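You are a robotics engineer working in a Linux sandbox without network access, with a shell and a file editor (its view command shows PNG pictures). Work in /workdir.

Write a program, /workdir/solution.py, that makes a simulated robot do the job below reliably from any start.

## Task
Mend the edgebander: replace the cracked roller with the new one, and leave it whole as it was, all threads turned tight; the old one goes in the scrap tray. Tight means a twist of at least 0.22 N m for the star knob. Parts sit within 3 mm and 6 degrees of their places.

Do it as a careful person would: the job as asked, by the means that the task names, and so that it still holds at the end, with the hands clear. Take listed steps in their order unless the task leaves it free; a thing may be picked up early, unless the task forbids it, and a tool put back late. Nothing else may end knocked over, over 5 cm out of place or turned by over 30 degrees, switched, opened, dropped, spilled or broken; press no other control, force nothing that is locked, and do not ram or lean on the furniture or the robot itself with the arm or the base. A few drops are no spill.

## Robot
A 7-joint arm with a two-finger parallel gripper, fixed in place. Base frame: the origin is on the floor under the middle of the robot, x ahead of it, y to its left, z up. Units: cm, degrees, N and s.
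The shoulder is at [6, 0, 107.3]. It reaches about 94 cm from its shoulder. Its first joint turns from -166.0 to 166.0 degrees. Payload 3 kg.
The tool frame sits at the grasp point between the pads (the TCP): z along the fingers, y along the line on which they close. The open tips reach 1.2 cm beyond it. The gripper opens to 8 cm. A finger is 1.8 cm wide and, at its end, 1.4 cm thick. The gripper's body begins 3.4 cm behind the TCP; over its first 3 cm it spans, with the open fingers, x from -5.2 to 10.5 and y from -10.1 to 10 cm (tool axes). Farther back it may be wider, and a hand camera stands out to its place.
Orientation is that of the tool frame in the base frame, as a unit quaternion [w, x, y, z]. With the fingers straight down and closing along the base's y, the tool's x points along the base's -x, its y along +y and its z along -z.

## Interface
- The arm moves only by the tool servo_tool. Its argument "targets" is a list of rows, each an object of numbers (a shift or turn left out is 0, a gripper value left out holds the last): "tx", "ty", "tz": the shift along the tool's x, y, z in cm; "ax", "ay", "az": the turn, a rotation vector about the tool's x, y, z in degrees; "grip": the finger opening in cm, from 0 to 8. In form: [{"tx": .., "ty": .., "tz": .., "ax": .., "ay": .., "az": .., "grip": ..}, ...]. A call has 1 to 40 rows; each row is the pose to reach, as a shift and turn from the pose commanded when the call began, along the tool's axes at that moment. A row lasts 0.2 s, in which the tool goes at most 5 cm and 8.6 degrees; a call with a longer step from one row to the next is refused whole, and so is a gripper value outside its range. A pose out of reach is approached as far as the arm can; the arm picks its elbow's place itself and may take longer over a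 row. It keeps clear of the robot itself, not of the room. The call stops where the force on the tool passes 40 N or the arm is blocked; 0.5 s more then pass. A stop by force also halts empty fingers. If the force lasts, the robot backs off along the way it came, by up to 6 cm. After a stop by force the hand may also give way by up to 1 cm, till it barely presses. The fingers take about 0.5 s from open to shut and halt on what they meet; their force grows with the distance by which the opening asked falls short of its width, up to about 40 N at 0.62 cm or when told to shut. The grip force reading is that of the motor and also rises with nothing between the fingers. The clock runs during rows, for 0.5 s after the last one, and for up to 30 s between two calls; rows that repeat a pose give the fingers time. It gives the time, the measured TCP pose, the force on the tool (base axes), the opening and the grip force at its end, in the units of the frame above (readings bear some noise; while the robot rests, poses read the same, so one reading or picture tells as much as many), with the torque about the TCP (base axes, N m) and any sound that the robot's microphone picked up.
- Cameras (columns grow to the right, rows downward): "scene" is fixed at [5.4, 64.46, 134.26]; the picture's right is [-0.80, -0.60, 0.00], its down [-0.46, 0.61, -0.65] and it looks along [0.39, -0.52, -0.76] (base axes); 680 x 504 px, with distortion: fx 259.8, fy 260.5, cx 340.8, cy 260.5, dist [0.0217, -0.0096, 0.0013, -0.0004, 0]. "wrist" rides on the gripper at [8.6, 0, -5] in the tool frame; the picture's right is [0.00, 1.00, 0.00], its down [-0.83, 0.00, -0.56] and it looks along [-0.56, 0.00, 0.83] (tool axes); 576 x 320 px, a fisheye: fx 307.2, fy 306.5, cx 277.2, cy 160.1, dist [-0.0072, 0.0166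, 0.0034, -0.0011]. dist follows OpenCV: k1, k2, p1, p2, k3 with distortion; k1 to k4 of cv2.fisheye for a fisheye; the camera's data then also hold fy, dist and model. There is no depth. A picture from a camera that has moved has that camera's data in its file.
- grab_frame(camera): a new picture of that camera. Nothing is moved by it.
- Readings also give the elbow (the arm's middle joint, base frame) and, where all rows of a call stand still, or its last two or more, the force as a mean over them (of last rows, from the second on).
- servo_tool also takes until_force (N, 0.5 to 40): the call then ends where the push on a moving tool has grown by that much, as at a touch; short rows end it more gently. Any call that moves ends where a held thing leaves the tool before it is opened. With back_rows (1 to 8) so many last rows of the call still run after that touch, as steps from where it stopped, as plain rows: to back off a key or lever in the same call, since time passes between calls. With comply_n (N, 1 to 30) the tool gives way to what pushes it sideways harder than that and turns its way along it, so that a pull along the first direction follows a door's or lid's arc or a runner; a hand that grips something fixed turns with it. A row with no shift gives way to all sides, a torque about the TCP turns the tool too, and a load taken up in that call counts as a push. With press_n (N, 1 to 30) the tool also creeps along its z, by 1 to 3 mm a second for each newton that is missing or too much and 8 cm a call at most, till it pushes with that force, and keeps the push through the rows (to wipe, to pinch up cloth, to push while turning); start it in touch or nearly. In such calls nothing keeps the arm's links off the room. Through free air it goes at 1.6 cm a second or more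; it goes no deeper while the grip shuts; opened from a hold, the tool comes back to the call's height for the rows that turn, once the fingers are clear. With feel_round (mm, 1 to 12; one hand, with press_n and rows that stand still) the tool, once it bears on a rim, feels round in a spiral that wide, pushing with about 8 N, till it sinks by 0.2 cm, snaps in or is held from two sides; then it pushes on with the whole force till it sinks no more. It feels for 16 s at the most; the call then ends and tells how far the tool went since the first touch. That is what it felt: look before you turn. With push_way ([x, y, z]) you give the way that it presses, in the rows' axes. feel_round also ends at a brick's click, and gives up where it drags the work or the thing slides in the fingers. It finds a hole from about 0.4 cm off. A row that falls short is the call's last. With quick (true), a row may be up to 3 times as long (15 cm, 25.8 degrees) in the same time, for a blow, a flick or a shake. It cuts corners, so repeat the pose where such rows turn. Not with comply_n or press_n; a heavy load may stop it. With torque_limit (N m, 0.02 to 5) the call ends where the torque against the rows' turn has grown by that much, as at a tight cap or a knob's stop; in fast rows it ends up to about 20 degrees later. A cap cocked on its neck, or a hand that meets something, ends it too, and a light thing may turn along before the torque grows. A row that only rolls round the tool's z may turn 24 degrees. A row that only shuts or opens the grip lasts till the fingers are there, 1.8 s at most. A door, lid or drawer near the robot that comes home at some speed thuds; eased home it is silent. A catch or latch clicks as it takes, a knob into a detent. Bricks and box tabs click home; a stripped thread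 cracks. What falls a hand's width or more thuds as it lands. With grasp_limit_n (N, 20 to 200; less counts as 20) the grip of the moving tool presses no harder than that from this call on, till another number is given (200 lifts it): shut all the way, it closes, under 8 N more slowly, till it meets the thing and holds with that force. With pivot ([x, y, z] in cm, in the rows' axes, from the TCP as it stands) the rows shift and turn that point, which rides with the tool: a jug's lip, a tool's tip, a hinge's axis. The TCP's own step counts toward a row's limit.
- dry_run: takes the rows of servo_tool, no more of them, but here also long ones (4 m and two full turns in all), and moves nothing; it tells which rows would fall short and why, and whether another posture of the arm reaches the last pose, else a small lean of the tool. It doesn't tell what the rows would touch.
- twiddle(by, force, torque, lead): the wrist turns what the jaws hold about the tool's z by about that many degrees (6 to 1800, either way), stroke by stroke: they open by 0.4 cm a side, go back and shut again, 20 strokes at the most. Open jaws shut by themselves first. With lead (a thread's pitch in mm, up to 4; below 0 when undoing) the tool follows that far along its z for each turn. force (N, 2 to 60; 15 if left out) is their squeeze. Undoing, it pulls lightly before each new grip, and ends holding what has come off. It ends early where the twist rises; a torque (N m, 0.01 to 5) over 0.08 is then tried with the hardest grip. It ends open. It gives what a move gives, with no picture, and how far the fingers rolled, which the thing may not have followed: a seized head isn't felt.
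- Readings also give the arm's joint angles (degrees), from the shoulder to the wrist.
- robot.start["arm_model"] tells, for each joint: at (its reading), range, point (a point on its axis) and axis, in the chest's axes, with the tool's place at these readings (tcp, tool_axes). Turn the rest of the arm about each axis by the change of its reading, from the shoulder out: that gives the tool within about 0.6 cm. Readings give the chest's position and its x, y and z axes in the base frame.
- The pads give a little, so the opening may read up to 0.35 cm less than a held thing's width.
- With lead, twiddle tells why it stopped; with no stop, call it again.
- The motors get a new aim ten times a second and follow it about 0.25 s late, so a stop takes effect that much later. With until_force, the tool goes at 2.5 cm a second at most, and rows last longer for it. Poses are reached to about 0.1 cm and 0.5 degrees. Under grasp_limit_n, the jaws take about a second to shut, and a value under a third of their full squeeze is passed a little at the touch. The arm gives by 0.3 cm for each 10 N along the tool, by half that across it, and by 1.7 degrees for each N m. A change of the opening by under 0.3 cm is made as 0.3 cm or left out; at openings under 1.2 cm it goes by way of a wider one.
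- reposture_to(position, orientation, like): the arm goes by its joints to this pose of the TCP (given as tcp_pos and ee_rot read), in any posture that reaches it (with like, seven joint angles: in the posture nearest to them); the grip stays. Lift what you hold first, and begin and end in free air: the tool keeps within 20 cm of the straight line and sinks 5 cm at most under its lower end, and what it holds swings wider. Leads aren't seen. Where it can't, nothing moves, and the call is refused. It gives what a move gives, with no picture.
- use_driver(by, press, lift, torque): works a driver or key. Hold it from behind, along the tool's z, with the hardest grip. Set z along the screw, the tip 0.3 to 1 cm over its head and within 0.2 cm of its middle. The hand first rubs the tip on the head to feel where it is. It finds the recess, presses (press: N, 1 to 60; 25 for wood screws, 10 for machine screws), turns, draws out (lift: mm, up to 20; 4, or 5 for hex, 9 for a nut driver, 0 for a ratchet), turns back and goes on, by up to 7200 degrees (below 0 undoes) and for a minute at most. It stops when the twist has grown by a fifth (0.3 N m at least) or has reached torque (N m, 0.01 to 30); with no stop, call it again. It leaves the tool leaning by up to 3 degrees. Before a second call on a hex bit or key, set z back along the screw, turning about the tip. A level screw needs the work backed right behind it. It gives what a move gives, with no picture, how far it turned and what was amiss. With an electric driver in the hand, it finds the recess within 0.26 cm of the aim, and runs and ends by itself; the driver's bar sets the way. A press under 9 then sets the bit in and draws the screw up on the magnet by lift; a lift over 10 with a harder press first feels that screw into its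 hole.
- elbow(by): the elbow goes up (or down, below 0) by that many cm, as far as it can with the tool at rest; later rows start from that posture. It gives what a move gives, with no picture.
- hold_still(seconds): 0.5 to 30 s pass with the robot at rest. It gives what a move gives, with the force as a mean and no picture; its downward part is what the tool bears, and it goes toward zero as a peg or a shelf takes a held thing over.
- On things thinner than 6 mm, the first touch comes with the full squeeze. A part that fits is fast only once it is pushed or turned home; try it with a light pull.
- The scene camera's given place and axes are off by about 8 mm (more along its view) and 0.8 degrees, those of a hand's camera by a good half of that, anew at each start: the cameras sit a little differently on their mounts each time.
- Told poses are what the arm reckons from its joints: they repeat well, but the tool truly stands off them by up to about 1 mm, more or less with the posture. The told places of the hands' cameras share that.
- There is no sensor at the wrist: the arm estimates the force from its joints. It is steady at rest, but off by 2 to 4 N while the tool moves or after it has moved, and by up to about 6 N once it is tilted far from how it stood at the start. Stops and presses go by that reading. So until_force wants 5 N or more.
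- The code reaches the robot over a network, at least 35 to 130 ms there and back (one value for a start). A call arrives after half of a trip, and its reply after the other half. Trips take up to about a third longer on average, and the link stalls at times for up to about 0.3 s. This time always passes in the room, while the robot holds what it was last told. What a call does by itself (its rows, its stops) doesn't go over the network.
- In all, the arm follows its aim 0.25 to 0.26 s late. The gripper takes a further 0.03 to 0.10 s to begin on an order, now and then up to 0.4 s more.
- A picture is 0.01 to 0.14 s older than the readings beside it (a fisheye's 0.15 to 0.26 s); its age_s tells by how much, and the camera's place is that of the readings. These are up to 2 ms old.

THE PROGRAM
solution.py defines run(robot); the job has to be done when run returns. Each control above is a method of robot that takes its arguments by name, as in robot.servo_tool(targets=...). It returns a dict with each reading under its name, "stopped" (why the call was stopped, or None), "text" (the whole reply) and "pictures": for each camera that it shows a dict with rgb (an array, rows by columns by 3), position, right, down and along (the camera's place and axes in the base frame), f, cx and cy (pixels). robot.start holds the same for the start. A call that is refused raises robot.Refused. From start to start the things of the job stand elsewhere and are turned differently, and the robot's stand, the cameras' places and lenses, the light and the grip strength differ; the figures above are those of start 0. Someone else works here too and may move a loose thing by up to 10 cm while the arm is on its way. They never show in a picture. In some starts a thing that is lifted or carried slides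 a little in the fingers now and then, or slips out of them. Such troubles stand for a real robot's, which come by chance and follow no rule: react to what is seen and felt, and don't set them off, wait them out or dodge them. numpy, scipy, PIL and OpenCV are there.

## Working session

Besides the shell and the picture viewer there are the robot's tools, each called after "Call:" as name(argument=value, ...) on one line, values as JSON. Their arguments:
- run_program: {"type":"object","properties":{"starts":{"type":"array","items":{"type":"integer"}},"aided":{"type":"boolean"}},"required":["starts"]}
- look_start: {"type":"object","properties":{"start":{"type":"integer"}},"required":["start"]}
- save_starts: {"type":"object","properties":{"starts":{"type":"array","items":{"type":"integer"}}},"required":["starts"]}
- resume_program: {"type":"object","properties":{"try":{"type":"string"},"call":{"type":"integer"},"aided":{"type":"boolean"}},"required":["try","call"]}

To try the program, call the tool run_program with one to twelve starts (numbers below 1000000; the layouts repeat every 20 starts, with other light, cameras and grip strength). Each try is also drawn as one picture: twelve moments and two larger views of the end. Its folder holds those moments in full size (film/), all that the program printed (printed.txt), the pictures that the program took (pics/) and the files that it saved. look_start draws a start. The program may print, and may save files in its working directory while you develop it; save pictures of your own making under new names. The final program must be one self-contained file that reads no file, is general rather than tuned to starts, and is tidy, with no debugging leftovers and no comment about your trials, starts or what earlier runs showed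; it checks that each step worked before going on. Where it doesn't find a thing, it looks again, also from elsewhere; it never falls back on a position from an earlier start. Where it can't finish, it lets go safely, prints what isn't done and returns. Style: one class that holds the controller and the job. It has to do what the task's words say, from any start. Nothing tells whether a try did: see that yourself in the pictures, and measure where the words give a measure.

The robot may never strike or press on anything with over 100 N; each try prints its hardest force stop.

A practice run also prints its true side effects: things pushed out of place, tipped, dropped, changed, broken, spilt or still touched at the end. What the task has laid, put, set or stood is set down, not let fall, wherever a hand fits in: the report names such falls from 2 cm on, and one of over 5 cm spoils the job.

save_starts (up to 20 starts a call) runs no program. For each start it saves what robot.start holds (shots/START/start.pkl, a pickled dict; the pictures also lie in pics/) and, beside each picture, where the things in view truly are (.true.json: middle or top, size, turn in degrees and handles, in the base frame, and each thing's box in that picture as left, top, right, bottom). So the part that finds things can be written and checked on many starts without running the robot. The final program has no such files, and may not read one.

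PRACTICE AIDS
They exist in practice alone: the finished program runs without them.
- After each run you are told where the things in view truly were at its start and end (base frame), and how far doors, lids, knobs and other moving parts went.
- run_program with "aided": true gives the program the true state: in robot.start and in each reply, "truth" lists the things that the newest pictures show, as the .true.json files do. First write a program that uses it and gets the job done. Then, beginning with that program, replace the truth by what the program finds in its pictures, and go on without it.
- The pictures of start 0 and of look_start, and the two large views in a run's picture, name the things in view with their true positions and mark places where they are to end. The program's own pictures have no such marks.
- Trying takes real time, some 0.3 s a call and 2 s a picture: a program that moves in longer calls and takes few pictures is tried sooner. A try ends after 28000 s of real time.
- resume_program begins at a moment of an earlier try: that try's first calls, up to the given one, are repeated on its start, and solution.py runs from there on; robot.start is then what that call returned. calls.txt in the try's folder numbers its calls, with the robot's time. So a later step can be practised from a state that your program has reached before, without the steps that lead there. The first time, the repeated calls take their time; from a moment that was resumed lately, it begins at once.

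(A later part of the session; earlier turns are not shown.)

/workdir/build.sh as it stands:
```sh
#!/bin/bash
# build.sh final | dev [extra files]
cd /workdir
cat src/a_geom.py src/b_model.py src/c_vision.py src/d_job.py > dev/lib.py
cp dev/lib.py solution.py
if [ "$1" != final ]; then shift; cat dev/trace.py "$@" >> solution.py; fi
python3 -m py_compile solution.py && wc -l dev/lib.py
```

```bash
cd /workdir && cat > solution.py <<'E'
def run(robot):
    t = robot.start["text"]
    print("\n".join(l for l in t.split("\n") if not l.startswith(("joint", "elbow", "chest"))))
E
cat runs/092_start281/printed.txt; sed -n 60,150p runs/092_start281/calls.txt | awk '{printf "%s:%s:%s  ", $1,$2,substr($4,1,4)} END{print ""}'
```

```text
The edgebander is mended.
60:158.4:serv  61:220.2:twid  62:222.1:serv  63:266.8:twid  64:268.0:serv  65:269.3:serv  66:269.5:dry_  67:270.9:serv  68:276.4:serv  69:281.9:serv  70:285.6:serv  71:288.5:serv  72:289.5:serv  73:291.1:serv  74:294.3:serv  75:295.4:serv  76:295.5:grab  77:296.9:serv  78:298.7:serv  79:298.8:grab  80:299.1:dry_  81:299.2:grab  82:299.5:dry_  83:300.5:serv  84:301.7:serv  85:301.9:grab  86:304.2:serv  87:304.3:grab  88:307.1:serv  89:308.1:serv  90:309.1:serv  91:310.1:serv  92:312.0:serv  93:314.2:serv  94:314.5:dry_  95:315.8:serv  96:318.0:serv  97:321.7:serv  98:324.7:serv  99:325.7:serv  100:327.2:serv  101:330.7:serv  102:331.7:serv  103:333.3:serv  104:333.4:grab  105:337.3:serv  106:337.4:grab  107:341.6:serv  108:341.7:grab  109:341.9:grab  110:342.2:dry_  111:343.2:serv  112:344.7:serv  113:344.9:grab  114:347.0:serv  115:347.1:grab  116:349.9:serv  117:351.7:serv  118:355.5:serv  119:356.9:serv  120:362.1:serv  121:365.8:serv  122:366.9:serv  123:369.3:serv  124:370.4:serv  125:370.5:grab  126:372.4:serv  127:375.4:serv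  128:376.4:serv  129:378.0:serv  130:381.4:serv  131:382.4:serv  132:382.6:grab  133:382.9:grab  134:385.5:serv  135:385.6:grab  136:385.9:grab  137:386.1:dry_  138:386.3:dry_  139:386.4:dry_  140:386.6:dry_  141:387.6:serv  142:389.1:serv  143:391.6:serv  144:391.7:grab  145:393.9:serv  146:394.0:grab  147:396.7:serv  148:397.8:serv  149:399.7:serv  150:401.1:serv  
```

Call:
resume_program(try="092_start281", call=184)

```text
start 281: the program ran to its end; ended at 479 s after 0 calls; force stops 0; side effects: eb bridge is still touched; picture: runs/094_start281/film.png
truly, at the start (base frame, cm): roller middle [12.5, 42.8, 76.1], turned -105.0 degrees; bridge bar middle [36.8, 35.4, 81.6], turned -45.0 degrees; star knob middle [35.1, 33.7, 83.2], turned -45.0 degrees; cracked roller middle [35.1, 33.7, 78.9], turned -45.0 degrees; scrap top [7.0, 62.2, 74.4], turned -45.0 degrees; screw foot middle [44.8, 13.9, 75.6], turned -45.0 degrees; screw foot middle [50.8, 20.0, 75.6], turned -45.0 degrees; leg socket middle [50.7, 8.0, 75.7], turned -51.0 degrees; screw foot middle [56.8, 26.0, 75.6], turned -45.0 degrees; leg socket middle [56.7, 14.0, 75.7], turned -47.0 degrees; leg socket middle [62.7, 20.0, 75.7], turned -43.0 degrees; screw foot middle [62.8, 32.0, 75.6], turned -45.0 degrees; leg socket middle [68.7, 26.0, 75.7], turned -39.0 degrees
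truly, at the end (base frame, cm): roller middle [35.1, 33.6, 78.9], turned -90.0 degrees; bridge bar middle [36.9, 35.4, 81.6], turned -45.0 degrees; star knob middle [37.2, 22.6, 77.5], turned 107.0 degrees; cracked roller middle [7.1, 62.2, 76.5], turned -45.0 degrees; scrap top [7.0, 62.2, 74.4], turned -45.0 degrees; screw foot middle [50.8, 20.0, 75.6], turned -45.0 degrees; screw foot middle [56.8, 26.0, 75.6], turned -45.0 degrees; screw foot middle [44.8, 13.9, 75.6], turned -45.0 degrees; screw foot middle [62.8, 32.0, 75.6], turned -45.0 degrees; leg socket middle [56.7, 14.0, 75.7], turned -47.0 degrees; leg socket middle [62.7, 20.0, 75.7], turned -43.0 degrees; leg socket middle [50.7, 8.0, 75.7], turned -51.0 degrees; leg socket middle [68.7, 26.0, 75.7], turned -39.0 degrees; edgebander leaflet middle [37.1, 76.5, 87.3], turned -35.0 degrees; scrap tray middle [7.0, 62.2, 75.4], turned -45.0 degrees
time_s: 478.6
tcp_pos: [36.91, 35.46, 82.46]
ee_rot: [-0.005, -0.385, 0.923, 0.002]
ft_force: [-12.4, -8.5, 10.7]
mean force: [-0.21, -1.15, 7.11]
ft_torque: [0.27, -0.07, 0.05]
opening: 3.12
finger_force: 43.7
the tool went since the first touch: [0.1, 0.05, -0.01]
```

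Call:
resume_program(try="092_start281", call=209)

```text
start 281: the program ran to its end; ended at 516 s after 0 calls; force stops 1, the hardest at 40 N; side effects: eb knob is still touched; picture: runs/095_start281/film.png
truly, at the start (base frame, cm): roller middle [12.5, 42.8, 76.1], turned -105.0 degrees; bridge bar middle [36.8, 35.4, 81.6], turned -45.0 degrees; star knob middle [35.1, 33.7, 83.2], turned -45.0 degrees; cracked roller middle [35.1, 33.7, 78.9], turned -45.0 degrees; scrap top [7.0, 62.2, 74.4], turned -45.0 degrees; screw foot middle [44.8, 13.9, 75.6], turned -45.0 degrees; screw foot middle [50.8, 20.0, 75.6], turned -45.0 degrees; leg socket middle [50.7, 8.0, 75.7], turned -51.0 degrees; screw foot middle [56.8, 26.0, 75.6], turned -45.0 degrees; leg socket middle [56.7, 14.0, 75.7], turned -47.0 degrees; leg socket middle [62.7, 20.0, 75.7], turned -43.0 degrees; screw foot middle [62.8, 32.0, 75.6], turned -45.0 degrees; leg socket middle [68.7, 26.0, 75.7], turned -39.0 degrees
truly, at the end (base frame, cm): roller middle [35.1, 33.6, 78.9], turned -90.0 degrees; bridge bar middle [36.9, 35.4, 81.6], turned -45.0 degrees; star knob middle [35.1, 33.7, 84.0], turned 105.0 degrees; cracked roller middle [7.1, 62.2, 76.5], turned -45.0 degrees; scrap top [7.0, 62.2, 74.4], turned -45.0 degrees; screw foot middle [50.8, 20.0, 75.6], turned -45.0 degrees; screw foot middle [44.8, 13.9, 75.6], turned -45.0 degrees; screw foot middle [56.8, 26.0, 75.6], turned -45.0 degrees; screw foot middle [62.8, 32.0, 75.6], turned -45.0 degrees; leg socket middle [56.7, 14.0, 75.7], turned -47.0 degrees; leg socket middle [50.7, 8.0, 75.7], turned -51.0 degrees; leg socket middle [62.7, 20.0, 75.7], turned -43.0 degrees; leg socket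 middle [68.7, 26.0, 75.7], turned -39.0 degrees; scrap tray middle [7.0, 62.2, 75.4], turned -45.0 degrees; edgebander leaflet middle [37.1, 76.5, 87.3], turned -35.0 degrees
time_s: 515.5
tcp_pos: [35.07, 33.68, 84.84]
ee_rot: [-0.001, -0.382, 0.924, 0.002]
ft_force: [0.6, -0.7, 2.2]
mean force: [0.98, -0.32, 1.87]
ft_torque: [0.0, -0.05, 0.07]
opening: 3.02
finger_force: 44.5
stops so far: 1, the hardest at 40 N
```

Call:
resume_program(try="092_start281", call=208)

```text
start 281: the program ran to its end; ended at 514 s after 0 calls; force stops 1, the hardest at 40 N; side effects: eb knob is still touched; picture: runs/096_start281/film.png
truly, at the start (base frame, cm): roller middle [12.5, 42.8, 76.1], turned -105.0 degrees; bridge bar middle [36.8, 35.4, 81.6], turned -45.0 degrees; star knob middle [35.1, 33.7, 83.2], turned -45.0 degrees; cracked roller middle [35.1, 33.7, 78.9], turned -45.0 degrees; scrap top [7.0, 62.2, 74.4], turned -45.0 degrees; screw foot middle [44.8, 13.9, 75.6], turned -45.0 degrees; screw foot middle [50.8, 20.0, 75.6], turned -45.0 degrees; leg socket middle [50.7, 8.0, 75.7], turned -51.0 degrees; screw foot middle [56.8, 26.0, 75.6], turned -45.0 degrees; leg socket middle [56.7, 14.0, 75.7], turned -47.0 degrees; leg socket middle [62.7, 20.0, 75.7], turned -43.0 degrees; screw foot middle [62.8, 32.0, 75.6], turned -45.0 degrees; leg socket middle [68.7, 26.0, 75.7], turned -39.0 degrees
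truly, at the end (base frame, cm): roller middle [35.1, 33.6, 78.9], turned -90.0 degrees; bridge bar middle [36.9, 35.4, 81.6], turned -45.0 degrees; star knob middle [35.1, 33.7, 84.0], turned 105.0 degrees; cracked roller middle [7.1, 62.2, 76.5], turned -45.0 degrees; scrap top [7.0, 62.2, 74.4], turned -45.0 degrees; screw foot middle [50.8, 20.0, 75.6], turned -45.0 degrees; screw foot middle [44.8, 13.9, 75.6], turned -45.0 degrees; screw foot middle [56.8, 26.0, 75.6], turned -45.0 degrees; screw foot middle [62.8, 32.0, 75.6], turned -45.0 degrees; leg socket middle [56.7, 14.0, 75.7], turned -47.0 degrees; leg socket middle [50.7, 8.0, 75.7], turned -51.0 degrees; leg socket middle [62.7, 20.0, 75.7], turned -43.0 degrees; leg socket middle [68.7, 26.0, 75.7], turned -39.0 degrees; scrap tray middle [7.0, 62.2, 75.4], turned -45.0 degrees; edgebander leaflet middle [37.1, 76.5, 87.3], turned -35.0 degrees
time_s: 514.3
tcp_pos: [35.07, 33.68, 84.84]
ee_rot: [-0.001, -0.382, 0.924, 0.002]
ft_force: [1.9, 0.4, 1.0]
ft_torque: [-0.01, -0.07, 0.07]
opening: 3.02
finger_force: 44.2
stops so far: 1, the hardest at 40 N
stopped in row 12: the force on the tool passed its limit at 40 N (the readings are from after the stop); the commanded pose is now the measured one
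```

Call:
resume_program(try="092_start281", call=215)

```text
start 281: the program ran to its end; ended at 607 s after 0 calls; force stops 1, the hardest at 40 N; side effects: none; picture: runs/097_start281/film.png
truly, at the start (base frame, cm): roller middle [12.5, 42.8, 76.1], turned -105.0 degrees; bridge bar middle [36.8, 35.4, 81.6], turned -45.0 degrees; star knob middle [35.1, 33.7, 83.2], turned -45.0 degrees; cracked roller middle [35.1, 33.7, 78.9], turned -45.0 degrees; scrap top [7.0, 62.2, 74.4], turned -45.0 degrees; screw foot middle [44.8, 13.9, 75.6], turned -45.0 degrees; screw foot middle [50.8, 20.0, 75.6], turned -45.0 degrees; leg socket middle [50.7, 8.0, 75.7], turned -51.0 degrees; screw foot middle [56.8, 26.0, 75.6], turned -45.0 degrees; leg socket middle [56.7, 14.0, 75.7], turned -47.0 degrees; leg socket middle [62.7, 20.0, 75.7], turned -43.0 degrees; screw foot middle [62.8, 32.0, 75.6], turned -45.0 degrees; leg socket middle [68.7, 26.0, 75.7], turned -39.0 degrees
truly, at the end (base frame, cm): roller middle [35.1, 33.6, 78.9], turned -90.0 degrees; bridge bar middle [36.9, 35.4, 81.6], turned -45.0 degrees; star knob middle [35.1, 33.7, 83.6], turned -35.0 degrees; cracked roller middle [7.1, 62.2, 76.5], turned -45.0 degrees; scrap top [7.0, 62.2, 74.4], turned -45.0 degrees; screw foot middle [50.8, 20.0, 75.6], turned -45.0 degrees; screw foot middle [44.8, 13.9, 75.6], turned -45.0 degrees; screw foot middle [56.8, 26.0, 75.6], turned -45.0 degrees; screw foot middle [62.8, 32.0, 75.6], turned -45.0 degrees; leg socket middle [56.7, 14.0, 75.7], turned -47.0 degrees; leg socket middle [50.7, 8.0, 75.7], turned -51.0 degrees; leg socket middle [62.7, 20.0, 75.7], turned -43.0 degrees; leg socket middle [68.7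, 26.0, 75.7], turned -39.0 degrees; scrap tray middle [7.0, 62.2, 75.4], turned -45.0 degrees; edgebander leaflet middle [37.1, 76.5, 87.3], turned -35.0 degrees
time_s: 606.5
tcp_pos: [35.04, 33.68, 84.54]
ee_rot: [-0.002, 0.751, 0.661, 0.001]
ft_force: [1.2, -1.6, 2.3]
mean force: [0.68, -3.73, 1.6]
ft_torque: [0.03, 0.15, -0.03]
opening: 4.76
finger_force: 0.1
stops so far: 2, the hardest at 40 N
stopped: the force on the tool passed its limit at 40 N (the readings are from after the stop); the commanded pose is now the measured one
fingers rolled: 860.0
strokes: 6
```

Call:
resume_program(try="092_start281", call=219)

```text
start 281: the program ran to its end; ended at 738 s after 0 calls; force stops 1, the hardest at 40 N; side effects: none; picture: runs/098_start281/film.png
truly, at the start (base frame, cm): roller middle [12.5, 42.8, 76.1], turned -105.0 degrees; bridge bar middle [36.8, 35.4, 81.6], turned -45.0 degrees; star knob middle [35.1, 33.7, 83.2], turned -45.0 degrees; cracked roller middle [35.1, 33.7, 78.9], turned -45.0 degrees; scrap top [7.0, 62.2, 74.4], turned -45.0 degrees; screw foot middle [44.8, 13.9, 75.6], turned -45.0 degrees; screw foot middle [50.8, 20.0, 75.6], turned -45.0 degrees; leg socket middle [50.7, 8.0, 75.7], turned -51.0 degrees; screw foot middle [56.8, 26.0, 75.6], turned -45.0 degrees; leg socket middle [56.7, 14.0, 75.7], turned -47.0 degrees; leg socket middle [62.7, 20.0, 75.7], turned -43.0 degrees; screw foot middle [62.8, 32.0, 75.6], turned -45.0 degrees; leg socket middle [68.7, 26.0, 75.7], turned -39.0 degrees
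truly, at the end (base frame, cm): roller middle [35.1, 33.6, 78.9], turned -90.0 degrees; bridge bar middle [36.9, 35.4, 81.6], turned -45.0 degrees; star knob middle [35.1, 33.7, 83.2], turned 63.0 degrees; cracked roller middle [7.1, 62.2, 76.5], turned -45.0 degrees; scrap top [7.0, 62.2, 74.4], turned -45.0 degrees; screw foot middle [50.8, 20.0, 75.6], turned -45.0 degrees; screw foot middle [44.8, 13.9, 75.6], turned -45.0 degrees; screw foot middle [56.8, 26.0, 75.6], turned -45.0 degrees; screw foot middle [62.8, 32.0, 75.6], turned -45.0 degrees; leg socket middle [56.7, 14.0, 75.7], turned -47.0 degrees; leg socket middle [50.7, 8.0, 75.7], turned -51.0 degrees; leg socket middle [62.7, 20.0, 75.7], turned -43.0 degrees; leg socket middle [68.7, 26.0, 75.7], turned -39.0 degrees; scrap tray middle [7.0, 62.2, 75.4], turned -45.0 degrees; edgebander leaflet middle [37.1, 76.5, 87.3], turned -35.0 degrees
time_s: 737.6
tcp_pos: [35.12, 33.65, 84.56]
ee_rot: [0.001, 0.998, -0.064, -0.001]
ft_force: [-2.4, -2.6, 0.7]
mean force: [-2.43, -2.57, 0.79]
ft_torque: [0.21, -0.2, 0.15]
opening: 4.76
finger_force: 0.1
stops so far: 2, the hardest at 40 N
fingers rolled: 183.0
strokes: 5
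stopped: the twist at the wrist rose to the torque asked for
```

```bash
cd /workdir && grep -n -A40 "^fasten_knob" runs/093_start281/log.txt | grep -E "#" | tail -22 | cut -c1-330; echo; grep -h -E "twidd.*'by': (360|1080)" runs/0[6-9]*_start*/log.txt | wc -l; grep -l -E "passed its limit at" runs/*/log.txt | wc -l;  grep -h -E "passed its limit at" runs/*/log.txt | cut -c1-260 | tail -30
```

```text
289-      #201 servo t485 {'until_force': 8} (-6.23 -8.92 1.95 y0.5 t0.3) o5.40 F[-1.3, 0.1, 0.8] Tz0.07 q7 27  
290-      #202 servo t486  (-6.23 -9.02 1.95 y0.0 t0.3) o5.40 F[-0.8, 0.1, 1.4] Tz0.04 q7 29  
291-      #203 servo t488  (-6.23 -9.02 1.95 y0.0 t0.3) o3.02 F[-1.2, 0.1, 1.6] Tz0.03 q7 29  
292-      #204 servo t490 {'until_force': 15} (-6.26 -9.04 2.92 y0.0 t0.4) o3.02 F[1.3, 0.2, -3.4] Tz-0.03 q7 26  
294-      #205 servo t494 {'until_force': 15} (-6.21 -9.05 10.53 y0.0 t0.4) o3.02 F[-1.5, -1.3, -0.1] Tz0.03 q7 -22  
295-      #206 servo t496  (0.00 -0.02 10.49 y0.0 t0.2) o3.02 F[0.0, -0.9, 0.7] Tz0.09 q7 -13  
296-      #207 pic 49 wrist
299-      #208 servo t498  (0.00 0.01 9.34 y0.5 t0.5) o3.02 F[-1.1, -0.1, 1.0] Tz0.10 q7 -16  
300-      #209 servo t500 {'until_force': 7} (0.05 0.03 8.43 y0.5 t0.4) o3.02 F[-0.3, 0.6, 0.1] Tz0.13 q7 -18 STOP stopped in row 11: the force on the tool changed by as much as was asked; the commanded pose now lies on the r 
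301-      #210 servo t502  (0.05 0.03 8.43 y0.5 t0.6) o3.02 F[3.1, 1.8, 0.3] Tz0.14 q7 -18  
302-      #211 twidd t531 {'by': 360, 'lead': 1.25, 'torque': 0.45} (0.07 0.06 8.29 y-0.2 t1.2) o4.76 F[0.7, -0.3, 0.1] Tz0.08 q7 -24  fingers rolled: 360.0 | strokes: 4
303-      #212 servo t532  (0.07 0.06 8.29 y-0.1 t1.2) o3.04 F[0.6, -0.5, 0.2] Tz0.09 q7 -24  
304-      #213 servo t534 {'until_force': 7} (0.07 0.06 8.29 y-0.1 t1.3) o3.04 F[0.3, -0.4, 1.1] Tz0.10 q7 -24 STOP stopped in row 3: the force on the tool changed by as much as was asked; the commanded pose now lies on the ro 
305-      #214 servo t535  (0.07 0.06 8.29 y-0.1 t1.2) o3.04 F[-0.6, 0.1, 1.2] Tz0.08 q7 -24  
306-      #215 servo t536  (0.07 0.06 8.29 y-0.1 t1.0) o3.04 F[-0.7, -0.3, 1.6] Tz0.12 q7 -24  
307-      #216 twidd t605 {'by': 1080, 'lead': 1.25, 'torque': 0.45} (0.09 0.09 7.95 y-140.4 t0.4) o4.76 F[-0.5, -0.6, 1.2] Tz0.09 q7 100  fingers rolled: 1040.0 | strokes: 7
308-      #217 servo t607  (0.10 0.07 7.95 y-140.4 t0.4) o3.02 F[0.2, -1.0, 0.9] Tz0.06 q7 100  
309-      #218 twidd t677 {'by': 1080, 'lead': 1.25, 'torque': 0.45} (-0.02 -0.01 7.67 y25.1 t0.9) o4.68 F[-0.7, -2.0, 0.6] Tz0.09 q7 -51 STOP the twist at the wrist rose to the torque asked for fingers rolled: 774.0 | strokes: 7
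311-      #219 servo t681 {'until_force': 15} (0.02 0.09 14.84 y25.1 t0.9) o4.68 F[-0.4, -2.9, 0.4] Tz-0.02 q7 -42  
312-      #220 servo t682  (0.03 0.09 14.84 y25.1 t0.9) o7.98 F[-0.4, -3.1, 0.4] Tz-0.03 q7 -42  
313-      #221 servo t684  (0.04 -0.05 14.84 y0.2 t0.2) o7.98 F[0.1, -1.3, 0.1] Tz0.00 q7 -23  
314-      #222 pic 50 wrist

12
27
      #859 servo t1593 {'press_n': 8, 'push_way': [0.001999996000007835, -1.9999960000078353e-06, 0.9999980000040002]} (3.94 3.70 5.27 y0.1 t0.1) o0.00 F[-0.8, 0.1, 1.0] Tz-0.10 q7 13 STOP stopped in row 5: the force on the tool passed its limit at 40 N (the r
      #900 servo t1658 {'press_n': 8, 'push_way': [-3.999980001309798e-06, -0.001999990000049996, 0.9999980000099997]} (5.05 3.48 5.35 y-0.2 t0.2) o0.00 F[-0.1, 0.4, -0.8] Tz-0.12 q7 10 STOP stopped in row 4: the force on the tool passed its limit at 40 N (the
      #691 servo t1332 {'press_n': 8, 'push_way': [-0.007072619287980718, 0.0013973320752678669, 0.9999740124220621]} (-13.20 14.68 2.98 y0.1 t0.2) o0.00 F[2.2, 1.9, -1.1] Tz-0.11 q7 -26 STOP stopped in row 8: the force on the tool passed its limit at 40 N (th
      #16 servo t1248 {'press_n': 8, 'push_way': [-0.0007614007775877408, 0.0018485451949317117, 0.9999980015727623]} (4.09 5.28 2.66 y-0.3 t0.9) o0.00 F[1.0, 1.5, -0.6] Tz-0.12 q7 -2 STOP stopped in row 7: the force on the tool passed its limit at 40 N (the r
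      #27 servo t1604 {'press_n': 8, 'push_way': [0.002001993994018073, 0.001997994006017982, 0.9999960000120002]} (3.86 3.54 5.28 y-0.0 t0.1) o0.00 F[-0.5, 0.5, -0.8] Tz0.01 q7 13 STOP stopped in row 4: the force on the tool passed its limit at 40 N (the read
      #121 servo t1746 {'press_n': 8, 'push_way': [-0.001983958336875132, 0.0040079158337674925, 0.9999900002099953]} (4.63 3.82 5.27 y-0.3 t0.3) o0.00 F[-0.1, -1.1, 1.0] Tz-0.08 q7 11 STOP stopped in row 5: the force on the tool passed its limit at 40 N (the 
      #188 servo t1381 {'press_n': 8, 'push_way': [0.0015897710048996534, -0.0012153539042490781, 0.9999979977695149]} (2.33 4.12 4.38 y60.2 t0.0) o0.00 F[-0.2, 0.3, 0.1] Tz-0.26 q7 -19 STOP stopped in row 6: the force on the tool passed its limit at 40 N (the
      #497 servo t938  (-3.03 -9.47 3.14 y0.6 t15.2) o4.37 F[0.4, -0.1, -0.4] Tz-0.01 q7 -2 STOP stopped in row 1: the force on the tool passed its limit at 40 N (the readings are from after the stop); the c 
      #577 servo t1091 {'press_n': 8, 'push_way': [-0.005999940000599611, 5.99994000059961e-06, 0.9999820001799984]} (3.73 3.52 5.31 y-0.2 t0.2) o0.00 F[-0.9, 0.1, 1.1] Tz0.05 q7 -8 STOP stopped in row 4: the force on the tool passed its limit at 40 N (the rea
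      #53 servo t938 {'press_n': 8, 'push_way': [-0.0007698806684960861, 0.0018457139143434004, 0.999998000309952]} (3.25 3.84 2.36 y-2.6 t2.5) o0.00 F[0.8, -1.3, 0.2] Tz0.09 q7 24 STOP stopped in row 9: the force on the tool passed its limit at 45 N (the read
      #52 servo t948 {'press_n': 8, 'push_way': [0.0007684718417111075, -0.0018471341403620584, 0.9999979987712452]} (3.14 3.81 2.24 y-1.9 t1.7) o0.99 F[-2.2, -2.9, 1.1] Tz-0.24 q7 22 STOP stopped in row 9: the force on the tool passed its limit at 49 N (the r
      #150 servo t403 {'press_n': 8, 'push_way': [0.0012183277301589638, -0.0015864267487957712, 0.9999979994618555]} (-0.64 5.08 3.41 y29.8 t0.3) o0.00 F[0.4, -0.2, 0.9] Tz-0.10 q7 -12 STOP stopped in row 12: the force on the tool passed its limit at 40 N (th
      #219 servo t527 {'press_n': 8, 'push_way': [-0.0018442692633130133, -0.0007741130205012322, 0.9999979997079574]} (0.25 10.12 4.72 y0.3 t0.1) o0.00 F[0.4, -1.1, 1.4] Tz-0.16 q7 22 STOP stopped in row 6: the force on the tool passed its limit at 40 N (the 
      #210 servo t490 {'until_force': 7} (0.11 0.04 8.38 y0.0 t0.3) o3.01 F[-1.3, -0.7, 0.1] Tz0.13 q7 -19 STOP stopped in row 13: the force on the tool passed its limit at 40 N (the readings are from after the stop); the  
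      #543 servo t1021 {'until_force': 15} (1.39 5.63 4.20 y111.2 t30.3) o0.00 F[-2.4, -0.3, 1.3] Tz-0.06 q7 -63 STOP stopped in row 3: the force on the tool passed its limit at 40 N (the readings are from after the stop); the c 
      #1234 servo t1966 {'until_force': 10} (-2.29 12.11 3.39 y-0.2 t0.4) o3.13 F[0.1, 0.1, 1.0] Tz0.24 q7 52 STOP stopped in row 6: the force on the tool passed its limit at 40 N (the readings are from after the stop); the c 
SETBACK in set_down : the hand did not get through (stopped in row 6: the force on the tool passed its limit at 40 N (the readings are from after the stop); the commanded pose is now the measured one)
      #432 servo t938  (0.08 5.61 3.20 y29.4 t1.6) o0.00 F[5.0, 5.5, -2.8] Tz0.10 q7 -1 STOP stopped in row 3: the force on the tool passed its limit at 46 N (the readings are from after the stop); the c 
SETBACK in draw_clear : the hand did not get through (stopped in row 3: the force on the tool passed its limit at 46 N (the readings are from after the stop); the commanded pose is now the measured one)
      #443 servo t957 {'press_n': 8, 'push_way': [-4.0011923548516695e-06, -0.002828842995212105, 0.9999959988076448]} (1.05 1.63 5.30 y90.1 t0.2) o0.00 F[-0.6, 0.0, 0.0] Tz-0.01 q7 -92 STOP stopped in row 6: the force on the tool passed its limit at 40 N (the
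      #494 servo t1041 {'press_n': 8, 'push_way': [-0.0019979940060180367, -0.002001993994018018, 0.9999960000120002]} (1.91 1.40 5.30 y-0.2 t0.4) o0.00 F[-0.2, 0.0, 0.1] Tz-0.08 q7 -11 STOP stopped in row 5: the force on the tool passed its limit at 40 N (the
      #507 servo t1062 {'press_n': 8, 'push_way': [0.0020039879760718523, -0.0019959880240718562, 0.9999960000239997]} (2.04 1.11 5.30 y0.2 t0.4) o0.00 F[-0.4, -0.1, -0.6] Tz-0.06 q7 -11 STOP stopped in row 5: the force on the tool passed its limit at 40 N (th
      #227 servo t550 {'press_n': 8, 'push_way': [-1.1298265716062662e-16, -4.724951859588502e-17, 0.9999999999999999]} (16.84 4.35 -0.23 y0.3 t0.0) o0.00 F[-0.8, 0.1, 0.4] Tz-0.18 q7 12 STOP stopped in row 6: the force on the tool passed its limit at 40 N (th
      #595 servo t1147 {'until_force': 10} (-2.19 12.00 3.42 y-0.1 t0.2) o3.13 F[0.4, -0.1, -0.9] Tz-0.09 q7 45 STOP stopped in row 8: the force on the tool passed its limit at 40 N (the readings are from after the stop); the c 
SETBACK in set_down : the hand did not get through (stopped in row 8: the force on the tool passed its limit at 40 N (the readings are from after the stop); the commanded pose is now the measured one)
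      #598 servo t1151 {'until_force': 10} (-2.24 11.98 3.41 y-0.2 t0.2) o3.13 F[0.1, 0.0, 1.0] Tz-0.07 q7 45 STOP stopped in row 6: the force on the tool passed its limit at 40 N (the readings are from after the stop); the c 
SETBACK in set_down : the hand did not get through (stopped in row 6: the force on the tool passed its limit at 40 N (the readings are from after the stop); the commanded pose is now the measured one)
      #67 servo t578 {'press_n': 8, 'push_way': [-0.2620815482626754, 0.004231155105344067, 0.9650364549522018]} (6.60 5.78 2.40 y59.8 t14.9) o0.00 F[-0.9, 1.2, 2.5] Tz-0.03 q7 -36 STOP stopped in row 5: the force on the tool passed its limit at 40 N (the read
      #50 servo t444 {'press_n': 8, 'push_way': [-1.1317434166586768e-16, -4.6788526532858716e-17, 1.0]} (1.00 5.07 3.44 y0.0 t0.2) o0.00 F[2.6, 1.1, 2.4] Tz-0.08 q7 9 STOP stopped in row 7: the force on the tool passed its limit at 40 N (the readings are from
      #156 servo t672 {'press_n': 8, 'push_way': [-0.40578464490595445, -0.0022706830038575765, 0.9139658997781287]} (0.14 4.61 2.90 y88.9 t23.2) o0.00 F[3.9, 2.3, 5.0] Tz-0.15 q7 -48 STOP stopped in row 9: the force on the tool passed its limit at 44 N (the r
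```

Call:
resume_program(try="092_start281", call=217)

```text
start 281: the program ran to its end; ended at 675 s after 0 calls; force stops 1, the hardest at 40 N; side effects: none; picture: runs/099_start281/film.png
truly, at the start (base frame, cm): roller middle [12.5, 42.8, 76.1], turned -105.0 degrees; bridge bar middle [36.8, 35.4, 81.6], turned -45.0 degrees; star knob middle [35.1, 33.7, 83.2], turned -45.0 degrees; cracked roller middle [35.1, 33.7, 78.9], turned -45.0 degrees; scrap top [7.0, 62.2, 74.4], turned -45.0 degrees; screw foot middle [44.8, 13.9, 75.6], turned -45.0 degrees; screw foot middle [50.8, 20.0, 75.6], turned -45.0 degrees; leg socket middle [50.7, 8.0, 75.7], turned -51.0 degrees; screw foot middle [56.8, 26.0, 75.6], turned -45.0 degrees; leg socket middle [56.7, 14.0, 75.7], turned -47.0 degrees; leg socket middle [62.7, 20.0, 75.7], turned -43.0 degrees; screw foot middle [62.8, 32.0, 75.6], turned -45.0 degrees; leg socket middle [68.7, 26.0, 75.7], turned -39.0 degrees
truly, at the end (base frame, cm): roller middle [35.1, 33.6, 78.9], turned -90.0 degrees; bridge bar middle [36.9, 35.4, 81.6], turned -45.0 degrees; star knob middle [35.1, 33.7, 83.3], turned 142.0 degrees; cracked roller middle [7.1, 62.2, 76.5], turned -45.0 degrees; scrap top [7.0, 62.2, 74.4], turned -45.0 degrees; screw foot middle [50.8, 20.0, 75.6], turned -45.0 degrees; screw foot middle [44.8, 13.9, 75.6], turned -45.0 degrees; screw foot middle [56.8, 26.0, 75.6], turned -45.0 degrees; screw foot middle [62.8, 32.0, 75.6], turned -45.0 degrees; leg socket middle [56.7, 14.0, 75.7], turned -47.0 degrees; leg socket middle [50.7, 8.0, 75.7], turned -51.0 degrees; leg socket middle [62.7, 20.0, 75.7], turned -43.0 degrees; leg socket middle [68.7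, 26.0, 75.7], turned -39.0 degrees; scrap tray middle [7.0, 62.2, 75.4], turned -45.0 degrees; edgebander leaflet middle [37.1, 76.5, 87.3], turned -35.0 degrees
time_s: 675.2
tcp_pos: [35.06, 33.67, 84.31]
ee_rot: [-0.002, 0.755, 0.656, 0.002]
ft_force: [-0.9, -2.0, 0.9]
mean force: [-0.63, -2.24, 1.06]
ft_torque: [0.11, -0.11, -0.01]
opening: 4.76
finger_force: 0.1
stops so far: 2, the hardest at 40 N
fingers rolled: 900.0
strokes: 6
```

```bash
cd /workdir && cat > solution.py <<'E'
def run(robot):
    r = robot.servo_tool(targets=[{"grip": g} for g in (4.0, 3.6, 3.3, 3.0, 2.7, 0, 0)])
    z0 = r["ft_torque"][2]
    out = []
    for i in range(22):
        r = robot.servo_tool(targets=[{"az": -0.7}, {"az": -0.7}, {"az": -0.7}])
        out.append(round(r["ft_torque"][2] - z0, 2))
    print("opening", r["opening"], "twist while undoing in 0.7 degree steps", out)
E
```

```text
(no output)
```

Call:
resume_program(try="092_start281", call=219)

```text
start 281: the program ran to its end; ended at 768 s after 23 calls; force stops 1, the hardest at 40 N; side effects: eb knob is still touched; picture: runs/100_start281/film.png
truly, at the start (base frame, cm): roller middle [12.5, 42.8, 76.1], turned -105.0 degrees; bridge bar middle [36.8, 35.4, 81.6], turned -45.0 degrees; star knob middle [35.1, 33.7, 83.2], turned -45.0 degrees; cracked roller middle [35.1, 33.7, 78.9], turned -45.0 degrees; scrap top [7.0, 62.2, 74.4], turned -45.0 degrees; screw foot middle [44.8, 13.9, 75.6], turned -45.0 degrees; screw foot middle [50.8, 20.0, 75.6], turned -45.0 degrees; leg socket middle [50.7, 8.0, 75.7], turned -51.0 degrees; screw foot middle [56.8, 26.0, 75.6], turned -45.0 degrees; leg socket middle [56.7, 14.0, 75.7], turned -47.0 degrees; leg socket middle [62.7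, 20.0, 75.7], turned -43.0 degrees; screw foot middle [62.8, 32.0, 75.6], turned -45.0 degrees; leg socket middle [68.7, 26.0, 75.7], turned -39.0 degrees
truly, at the end (base frame, cm): roller middle [35.1, 33.6, 78.9], turned -90.0 degrees; bridge bar middle [36.9, 35.4, 81.6], turned -45.0 degrees; star knob middle [35.1, 33.7, 83.2], turned 66.0 degrees; cracked roller middle [7.1, 62.2, 76.5], turned -45.0 degrees; scrap top [7.0, 62.2, 74.4], turned -45.0 degrees; screw foot middle [50.8, 20.0, 75.6], turned -45.0 degrees; screw foot middle [44.8, 13.9, 75.6], turned -45.0 degrees; screw foot middle [56.8, 26.0, 75.6], turned -45.0 degrees; screw foot middle [62.8, 32.0, 75.6], turned -45.0 degrees; leg socket middle [56.7, 14.0, 75.7], turned -47.0 degrees; leg socket middle [50.7, 8.0, 75.7], turned -51.0 degrees; leg socket middle [62.7, 20.0, 75.7], turned -43.0 degrees; leg socket middle [68.7, 26.0, 75.7], turned -39.0 degrees; scrap tray middle [7.0, 62.2, 75.4], turned -45.0 degrees; edgebander leaflet middle [37.1, 76.5, 87.3], turned -35.0 degrees
opening 3.02 twist while undoing in 0.7 degree steps [-0.03, -0.01, 0.1, -0.01, 0.14, 0.12, 0.09, 0.03, 0.11, 0.21, 0.16, -0.11, -0.29, -0.54, -0.63, -0.57, -0.64, -0.46, -0.62, -0.85, -0.46, -0.36]
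```

```bash
cd /workdir && ./build.sh final && md5sum solution.py dev/final_v8.py
```

```text
1254 dev/lib.py
5193a6c677ef6bca3640049974224917  solution.py
5193a6c677ef6bca3640049974224917  dev/final_v8.py
```

Call:
run_program(starts=[292,293,294,295,296,297,298,299,300,301,302,303])

```text
start 292: the program ran to its end; ended at 669 s after 230 calls; force stops 0; side effects: none; picture: runs/101_start292/film.png
truly, at the start (base frame, cm): roller middle [20.5, 55.5, 76.1], turned 50.0 degrees; bridge bar middle [51.0, 42.5, 81.6], turned -45.0 degrees; star knob middle [49.2, 40.7, 83.2], turned -45.0 degrees; cracked roller middle [49.2, 40.7, 78.9], turned -45.0 degrees; scrap top [31.6, 65.4, 74.4], turned 154.0 degrees; scrap tray middle [31.6, 65.4, 75.4], turned 154.0 degrees
truly, at the end (base frame, cm): roller middle [49.2, 40.8, 78.9], turned 50.0 degrees; bridge bar middle [50.9, 42.5, 81.6], turned -45.0 degrees; star knob middle [49.2, 40.7, 83.2], turned 67.0 degrees; cracked roller middle [31.6, 65.6, 76.5], turned -41.0 degrees; scrap top [31.6, 65.5, 74.4], turned 154.0 degrees; scrap tray middle [31.6, 65.5, 75.4], turned 154.0 degrees; edgebander leaflet middle [48.1, 81.8, 87.3], turned -58.0 degrees
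The edgebander is mended.

start 293: the program ran to its end; ended at 686 s after 229 calls; force stops 0; side effects: none; picture: runs/101_start293/film.png
truly, at the start (base frame, cm): roller middle [19.9, 46.4, 76.1], turned 120.0 degrees; bridge bar middle [47.4, 39.0, 81.6], turned -45.0 degrees; star knob middle [45.7, 37.2, 83.2], turned -45.0 degrees; cracked roller middle [45.7, 37.2, 78.9], turned -45.0 degrees; scrap top [17.7, 65.8, 74.4], turned -45.0 degrees; screw foot middle [55.4, 17.5, 75.6], turned -45.0 degrees; screw foot middle [61.4, 23.5, 75.6], turned -45.0 degrees
truly, at the end (base frame, cm): roller middle [45.7, 37.2, 78.9], turned 120.0 degrees; bridge bar middle [47.4, 38.9, 81.6], turned -45.0 degrees; star knob middle [45.7, 37.2, 83.2], turned 75.0 degrees; cracked roller middle [17.7, 65.8, 76.5], turned -45.0 degrees; scrap top [17.7, 65.8, 74.4], turned -45.0 degrees; scrap tray middle [17.7, 65.8, 75.4], turned -45.0 degrees; edgebander leaflet middle [55.2, 67.8, 87.3], turned -39.0 degrees
The edgebander is mended.

start 294: the program ran to its end; ended at 687 s after 223 calls; force stops 0; side effects: none; picture: runs/101_start294/film.png
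truly, at the start (base frame, cm): roller middle [29.7, 42.9, 76.1], turned -10.0 degrees; bridge bar middle [47.4, 24.8, 81.6], turned -45.0 degrees; star knob middle [45.7, 23.1, 83.2], turned -45.0 degrees; cracked roller middle [45.7, 23.1, 78.9], turned -45.0 degrees; scrap top [17.7, 51.6, 74.4], turned -45.0 degrees; scrap tray middle [17.7, 51.6, 75.4], turned -45.0 degrees; edgebander leaflet middle [42.1, 59.2, 87.3], turned -53.0 degrees
truly, at the end (base frame, cm): roller middle [45.7, 23.0, 78.9], turned -10.0 degrees; bridge bar middle [47.4, 24.8, 81.6], turned -45.0 degrees; star knob middle [45.7, 23.1, 83.2], turned 70.0 degrees; cracked roller middle [17.6, 51.7, 76.5], turned -44.0 degrees; scrap top [17.7, 51.6, 74.4], turned -45.0 degrees; scrap tray middle [17.7, 51.6, 75.4], turned -45.0 degrees; edgebander leaflet middle [42.1, 59.2, 87.3], turned -53.0 degrees
The edgebander is mended.

start 295: the program ran to its end; ended at 678 s after 227 calls; force stops 0; side effects: none; picture: runs/101_start295/film.png
truly, at the start (base frame, cm): roller middle [13.6, 53.7, 76.1], turned 152.0 degrees; bridge bar middle [43.9, 42.5, 81.6], turned -45.0 degrees; star knob middle [42.1, 40.7, 83.2], turned -45.0 degrees; cracked roller middle [42.1, 40.7, 78.9], turned -45.0 degrees; scrap top [25.4, 60.7, 74.4], turned 10.0 degrees; screw foot middle [51.8, 21.0, 75.6], turned -45.0 degrees; screw foot middle [57.8, 27.0, 75.6], turned -45.0 degrees; leg socket middle [57.8, 15.1, 75.7], turned -51.0 degrees; screw foot middle [63.9, 33.0, 75.6], turned -45.0 degrees; leg socket middle [63.8, 21.1, 75.7], turned -47.0 degrees; leg socket middle [69.8, 27.1, 75.7], turned -43.0 degrees; screw foot middle [69.9, 39.0, 75.6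], turned -45.0 degrees
truly, at the end (base frame, cm): roller middle [42.2, 40.7, 78.9], turned 153.0 degrees; bridge bar middle [44.0, 42.5, 81.6], turned -45.0 degrees; star knob middle [42.1, 40.7, 83.2], turned 74.0 degrees; cracked roller middle [25.5, 60.8, 76.5], turned -45.0 degrees; scrap top [25.4, 60.8, 74.4], turned 10.0 degrees; scrap tray middle [25.4, 60.8, 75.4], turned 10.0 degrees; edgebander leaflet middle [50.3, 72.0, 87.3], turned -29.0 degrees
The edgebander is mended.

start 296: the program ran to its end; ended at 691 s after 231 calls; force stops 0; side effects: none; picture: runs/101_start296/film.png
truly, at the start (base frame, cm): roller middle [27.8, 32.5, 76.1], turned -41.0 degrees; bridge bar middle [43.9, 35.4, 81.6], turned -45.0 degrees; star knob middle [42.1, 33.7, 83.2], turned -45.0 degrees; cracked roller middle [42.1, 33.7, 78.9], turned -45.0 degrees; scrap top [16.5, 58.9, 74.4], turned 145.0 degrees; screw foot middle [51.8, 14.0, 75.6], turned -45.0 degrees; screw foot middle [57.8, 20.0, 75.6], turned -45.0 degrees; leg socket middle [57.8, 8.0, 75.7], turned -51.0 degrees; leg socket middle [63.8, 14.0, 75.7], turned -47.0 degrees; screw foot middle [63.8, 26.0, 75.6], turned -45.0 degrees
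truly, at the end (base frame, cm): roller middle [42.1, 33.7, 78.9], turned -26.0 degrees; bridge bar middle [43.9, 35.5, 81.6], turned -45.0 degrees; star knob middle [42.1, 33.7, 83.2], turned -46.0 degrees; cracked roller middle [16.6, 58.9, 76.5], turned -46.0 degrees; scrap top [16.5, 58.9, 74.4], turned 145.0 degrees; scrap tray middle [16.5, 58.9, 75.4], turned 145.0 degrees; edgebander leaflet middle [48.3, 64.8, 87.3], turned -57.0 degrees
The edgebander is mended.

start 297: the program ran to its end; ended at 700 s after 226 calls; force stops 0; side effects: none; picture: runs/101_start297/film.png
truly, at the start (base frame, cm): roller middle [16.9, 44.4, 76.1], turned -51.0 degrees; bridge bar middle [43.9, 35.4, 81.6], turned -45.0 degrees; star knob middle [42.1, 33.7, 83.2], turned -45.0 degrees; cracked roller middle [42.1, 33.7, 78.9], turned -45.0 degrees; scrap top [14.1, 62.2, 74.4], turned -45.0 degrees; screw foot middle [51.8, 13.9, 75.6], turned -45.0 degrees; screw foot middle [57.8, 19.9, 75.6], turned -45.0 degrees; screw foot middle [63.9, 26.0, 75.6], turned -45.0 degrees; leg socket middle [57.8, 8.0, 75.7], turned -51.0 degrees; leg socket middle [63.8, 14.0, 75.7], turned -47.0 degrees; leg socket middle [69.8, 20.0, 75.7], turned -43.0 degrees; screw foot middle [69.9, 32.0, 75.6], turned -45.0 degrees
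truly, at the end (base frame, cm): roller middle [42.2, 33.6, 78.9], turned -51.0 degrees; bridge bar middle [43.9, 35.4, 81.6], turned -45.0 degrees; star knob middle [42.1, 33.7, 83.2], turned 71.0 degrees; cracked roller middle [14.1, 62.2, 76.5], turned -45.0 degrees; scrap top [14.1, 62.2, 74.4], turned -45.0 degrees; scrap tray middle [14.1, 62.2, 75.4], turned -45.0 degrees; edgebander leaflet middle [49.8, 71.5, 87.3], turned -36.0 degrees
The edgebander is mended.

start 298: the program ran to its end; ended at 703 s after 233 calls; force stops 0; side effects: none; picture: runs/101_start298/film.png
truly, at the start (base frame, cm): roller middle [39.1, 34.6, 76.1], turned -54.0 degrees; bridge bar middle [54.5, 39.0, 81.6], turned -45.0 degrees; star knob middle [52.7, 37.2, 83.2], turned -45.0 degrees; cracked roller middle [52.7, 37.2, 78.9], turned -45.0 degrees; scrap top [24.7, 65.8, 74.4], turned -45.0 degrees; screw foot middle [62.4, 17.5, 75.6], turned -45.0 degrees; screw foot middle [68.4, 23.5, 75.6], turned -45.0 degrees; leg socket middle [68.4, 11.6, 75.7], turned -51.0 degrees; screw foot middle [74.4, 29.5, 75.6], turned -45.0 degrees; leg socket middle [74.4, 17.6, 75.7], turned -47.0 degrees; leg socket middle [80.4, 23.6, 75.7], turned -43.0 degrees; screw foot middle [80.5, 35.5, 75.6], turned -45.0 degrees
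truly, at the end (base frame, cm): roller middle [52.8, 37.2, 78.9], turned -39.0 degrees; bridge bar middle [54.5, 39.0, 81.6], turned -45.0 degrees; star knob middle [52.7, 37.2, 83.2], turned 74.0 degrees; cracked roller middle [24.8, 65.8, 76.5], turned -45.0 degrees; scrap top [24.7, 65.8, 74.4], turned -45.0 degrees; scrap tray middle [24.7, 65.8, 75.4], turned -45.0 degrees; edgebander leaflet middle [60.0, 68.9, 87.3], turned -54.0 degrees
The edgebander is mended.

start 299: the program ran to its end; ended at 670 s after 227 calls; force stops 0; side effects: none; picture: runs/101_start299/film.png
truly, at the start (base frame, cm): roller middle [16.3, 44.8, 76.1], turned -88.0 degrees; bridge bar middle [40.4, 39.0, 81.6], turned -45.0 degrees; star knob middle [38.6, 37.2, 83.2], turned -45.0 degrees; cracked roller middle [38.6, 37.2, 78.9], turned -45.0 degrees; scrap top [20.9, 58.3, 74.4], turned -172.0 degrees; scrap tray middle [20.9, 58.3, 75.4], turned -172.0 degrees
truly, at the end (base frame, cm): roller middle [38.6, 37.2, 78.9], turned -88.0 degrees; bridge bar middle [40.4, 39.0, 81.6], turned -45.0 degrees; star knob middle [38.6, 37.2, 83.2], turned 72.0 degrees; cracked roller middle [20.9, 58.3, 76.5], turned -44.0 degrees; scrap top [20.9, 58.3, 74.4], turned -172.0 degrees; scrap tray middle [20.9, 58.3, 75.4], turned -172.0 degrees; edgebander leaflet middle [44.8, 69.3, 87.3], turned -37.0 degrees
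The edgebander is mended.

start 300: the program ran to its end; ended at 684 s after 220 calls; force stops 0; side effects: none; picture: runs/101_start300/film.png
truly, at the start (base frame, cm): roller middle [14.7, 56.3, 76.1], turned -36.0 degrees; bridge bar middle [40.4, 46.0, 81.6], turned -45.0 degrees; star knob middle [38.6, 44.3, 83.2], turned -45.0 degrees; cracked roller middle [38.6, 44.3, 78.9], turned -45.0 degrees; scrap top [21.0, 65.1, 74.4], turned 125.0 degrees; scrap tray middle [21.0, 65.1, 75.4], turned 125.0 degrees
truly, at the end (base frame, cm): roller middle [38.6, 44.3, 78.9], turned -36.0 degrees; bridge bar middle [40.4, 46.0, 81.6], turned -45.0 degrees; star knob middle [38.6, 44.3, 83.2], turned -46.0 degrees; cracked roller middle [21.0, 65.2, 76.5], turned -45.0 degrees; scrap top [21.0, 65.1, 74.4], turned 125.0 degrees; scrap tray middle [21.0, 65.1, 75.4], turned 125.0 degrees; edgebander leaflet middle [48.4, 73.8, 87.3], turned -27.0 degrees
The edgebander is mended.

start 301: the program ran to its end; ended at 740 s after 260 calls; force stops 0; side effects: none; picture: runs/101_start301/film.png
truly, at the start (base frame, cm): roller middle [12.5, 42.8, 76.1], turned -105.0 degrees; bridge bar middle [36.8, 35.4, 81.6], turned -45.0 degrees; star knob middle [35.1, 33.7, 83.2], turned -45.0 degrees; cracked roller middle [35.1, 33.7, 78.9], turned -45.0 degrees; scrap top [7.1, 62.2, 74.4], turned -45.0 degrees; screw foot middle [44.8, 13.9, 75.6], turned -45.0 degrees; leg socket middle [50.7, 8.0, 75.7], turned -51.0 degrees; screw foot middle [50.8, 19.9, 75.6], turned -45.0 degrees; leg socket middle [56.7, 14.0, 75.7], turned -47.0 degrees; screw foot middle [56.8, 26.0, 75.6], turned -45.0 degrees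; leg socket middle [62.7, 20.0, 75.7], turned -43.0 degrees; screw foot middle [62.8, 32.0, 75.6], turned -45.0 degrees; leg socket middle [68.7, 26.0, 75.7], turned -39.0 degrees; cupboard floor middle [75.0, 2.2, 74.9], turned -45.0 degrees
truly, at the end (base frame, cm): roller middle [35.0, 33.7, 78.9], turned -90.0 degrees; bridge bar middle [36.8, 35.4, 81.6], turned -45.0 degrees; star knob middle [35.1, 33.7, 83.2], turned -107.0 degrees; cracked roller middle [7.0, 62.2, 76.5], turned -45.0 degrees; scrap top [7.1, 62.2, 74.4], turned -45.0 degrees; scrap tray middle [7.1, 62.2, 75.4], turned -45.0 degrees; edgebander leaflet middle [37.1, 76.5, 87.3], turned -35.0 degrees
Setback in the step 'take off the bridge bar': the bridge bar slipped out of the fingers.
The edgebander is mended.

start 302: the program ran to its end; ended at 670 s after 225 calls; force stops 0; side effects: none; picture: runs/101_start302/film.png
truly, at the start (base frame, cm): roller middle [26.0, 51.9, 76.1], turned 153.0 degrees; bridge bar middle [47.4, 39.0, 81.6], turned -45.0 degrees; star knob middle [45.7, 37.2, 83.2], turned -45.0 degrees; cracked roller middle [45.7, 37.2, 78.9], turned -45.0 degrees; scrap top [17.7, 65.8, 74.4], turned -45.0 degrees; scrap tray middle [17.7, 65.8, 75.4], turned -45.0 degrees
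truly, at the end (base frame, cm): roller middle [45.6, 37.2, 78.9], turned 152.0 degrees; bridge bar middle [47.4, 39.0, 81.6], turned -45.0 degrees; star knob middle [45.7, 37.2, 83.2], turned 134.0 degrees; cracked roller middle [17.7, 65.9, 76.5], turned -45.0 degrees; scrap top [17.7, 65.8, 74.4], turned -45.0 degrees; scrap tray middle [17.7, 65.8, 75.4], turned -45.0 degrees; edgebander leaflet middle [59.1, 61.3, 87.3], turned -56.0 degrees
The edgebander is mended.

start 303: the program ran to its end; ended at 677 s after 228 calls; force stops 0; side effects: none; picture: runs/101_start303/film.png
truly, at the start (base frame, cm): roller middle [14.6, 43.4, 76.1], turned -104.0 degrees; bridge bar middle [40.4, 39.0, 81.6], turned -45.0 degrees; star knob middle [38.6, 37.2, 83.2], turned -45.0 degrees; cracked roller middle [38.6, 37.2, 78.9], turned -45.0 degrees; scrap top [12.7, 56.7, 74.4], turned -124.0 degrees; scrap tray middle [12.7, 56.7, 75.4], turned -124.0 degrees
truly, at the end (base frame, cm): roller middle [38.6, 37.2, 78.9], turned -105.0 degrees; bridge bar middle [40.4, 39.0, 81.6], turned -45.0 degrees; star knob middle [38.6, 37.2, 83.2], turned 71.0 degrees; cracked roller middle [12.7, 56.9, 76.5], turned -45.0 degrees; scrap top [12.7, 56.7, 74.4], turned -124.0 degrees; scrap tray middle [12.7, 56.7, 75.4], turned -124.0 degrees; edgebander leaflet middle [46.2, 68.6, 87.3], turned -43.0 degrees
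The edgebander is mended.
```

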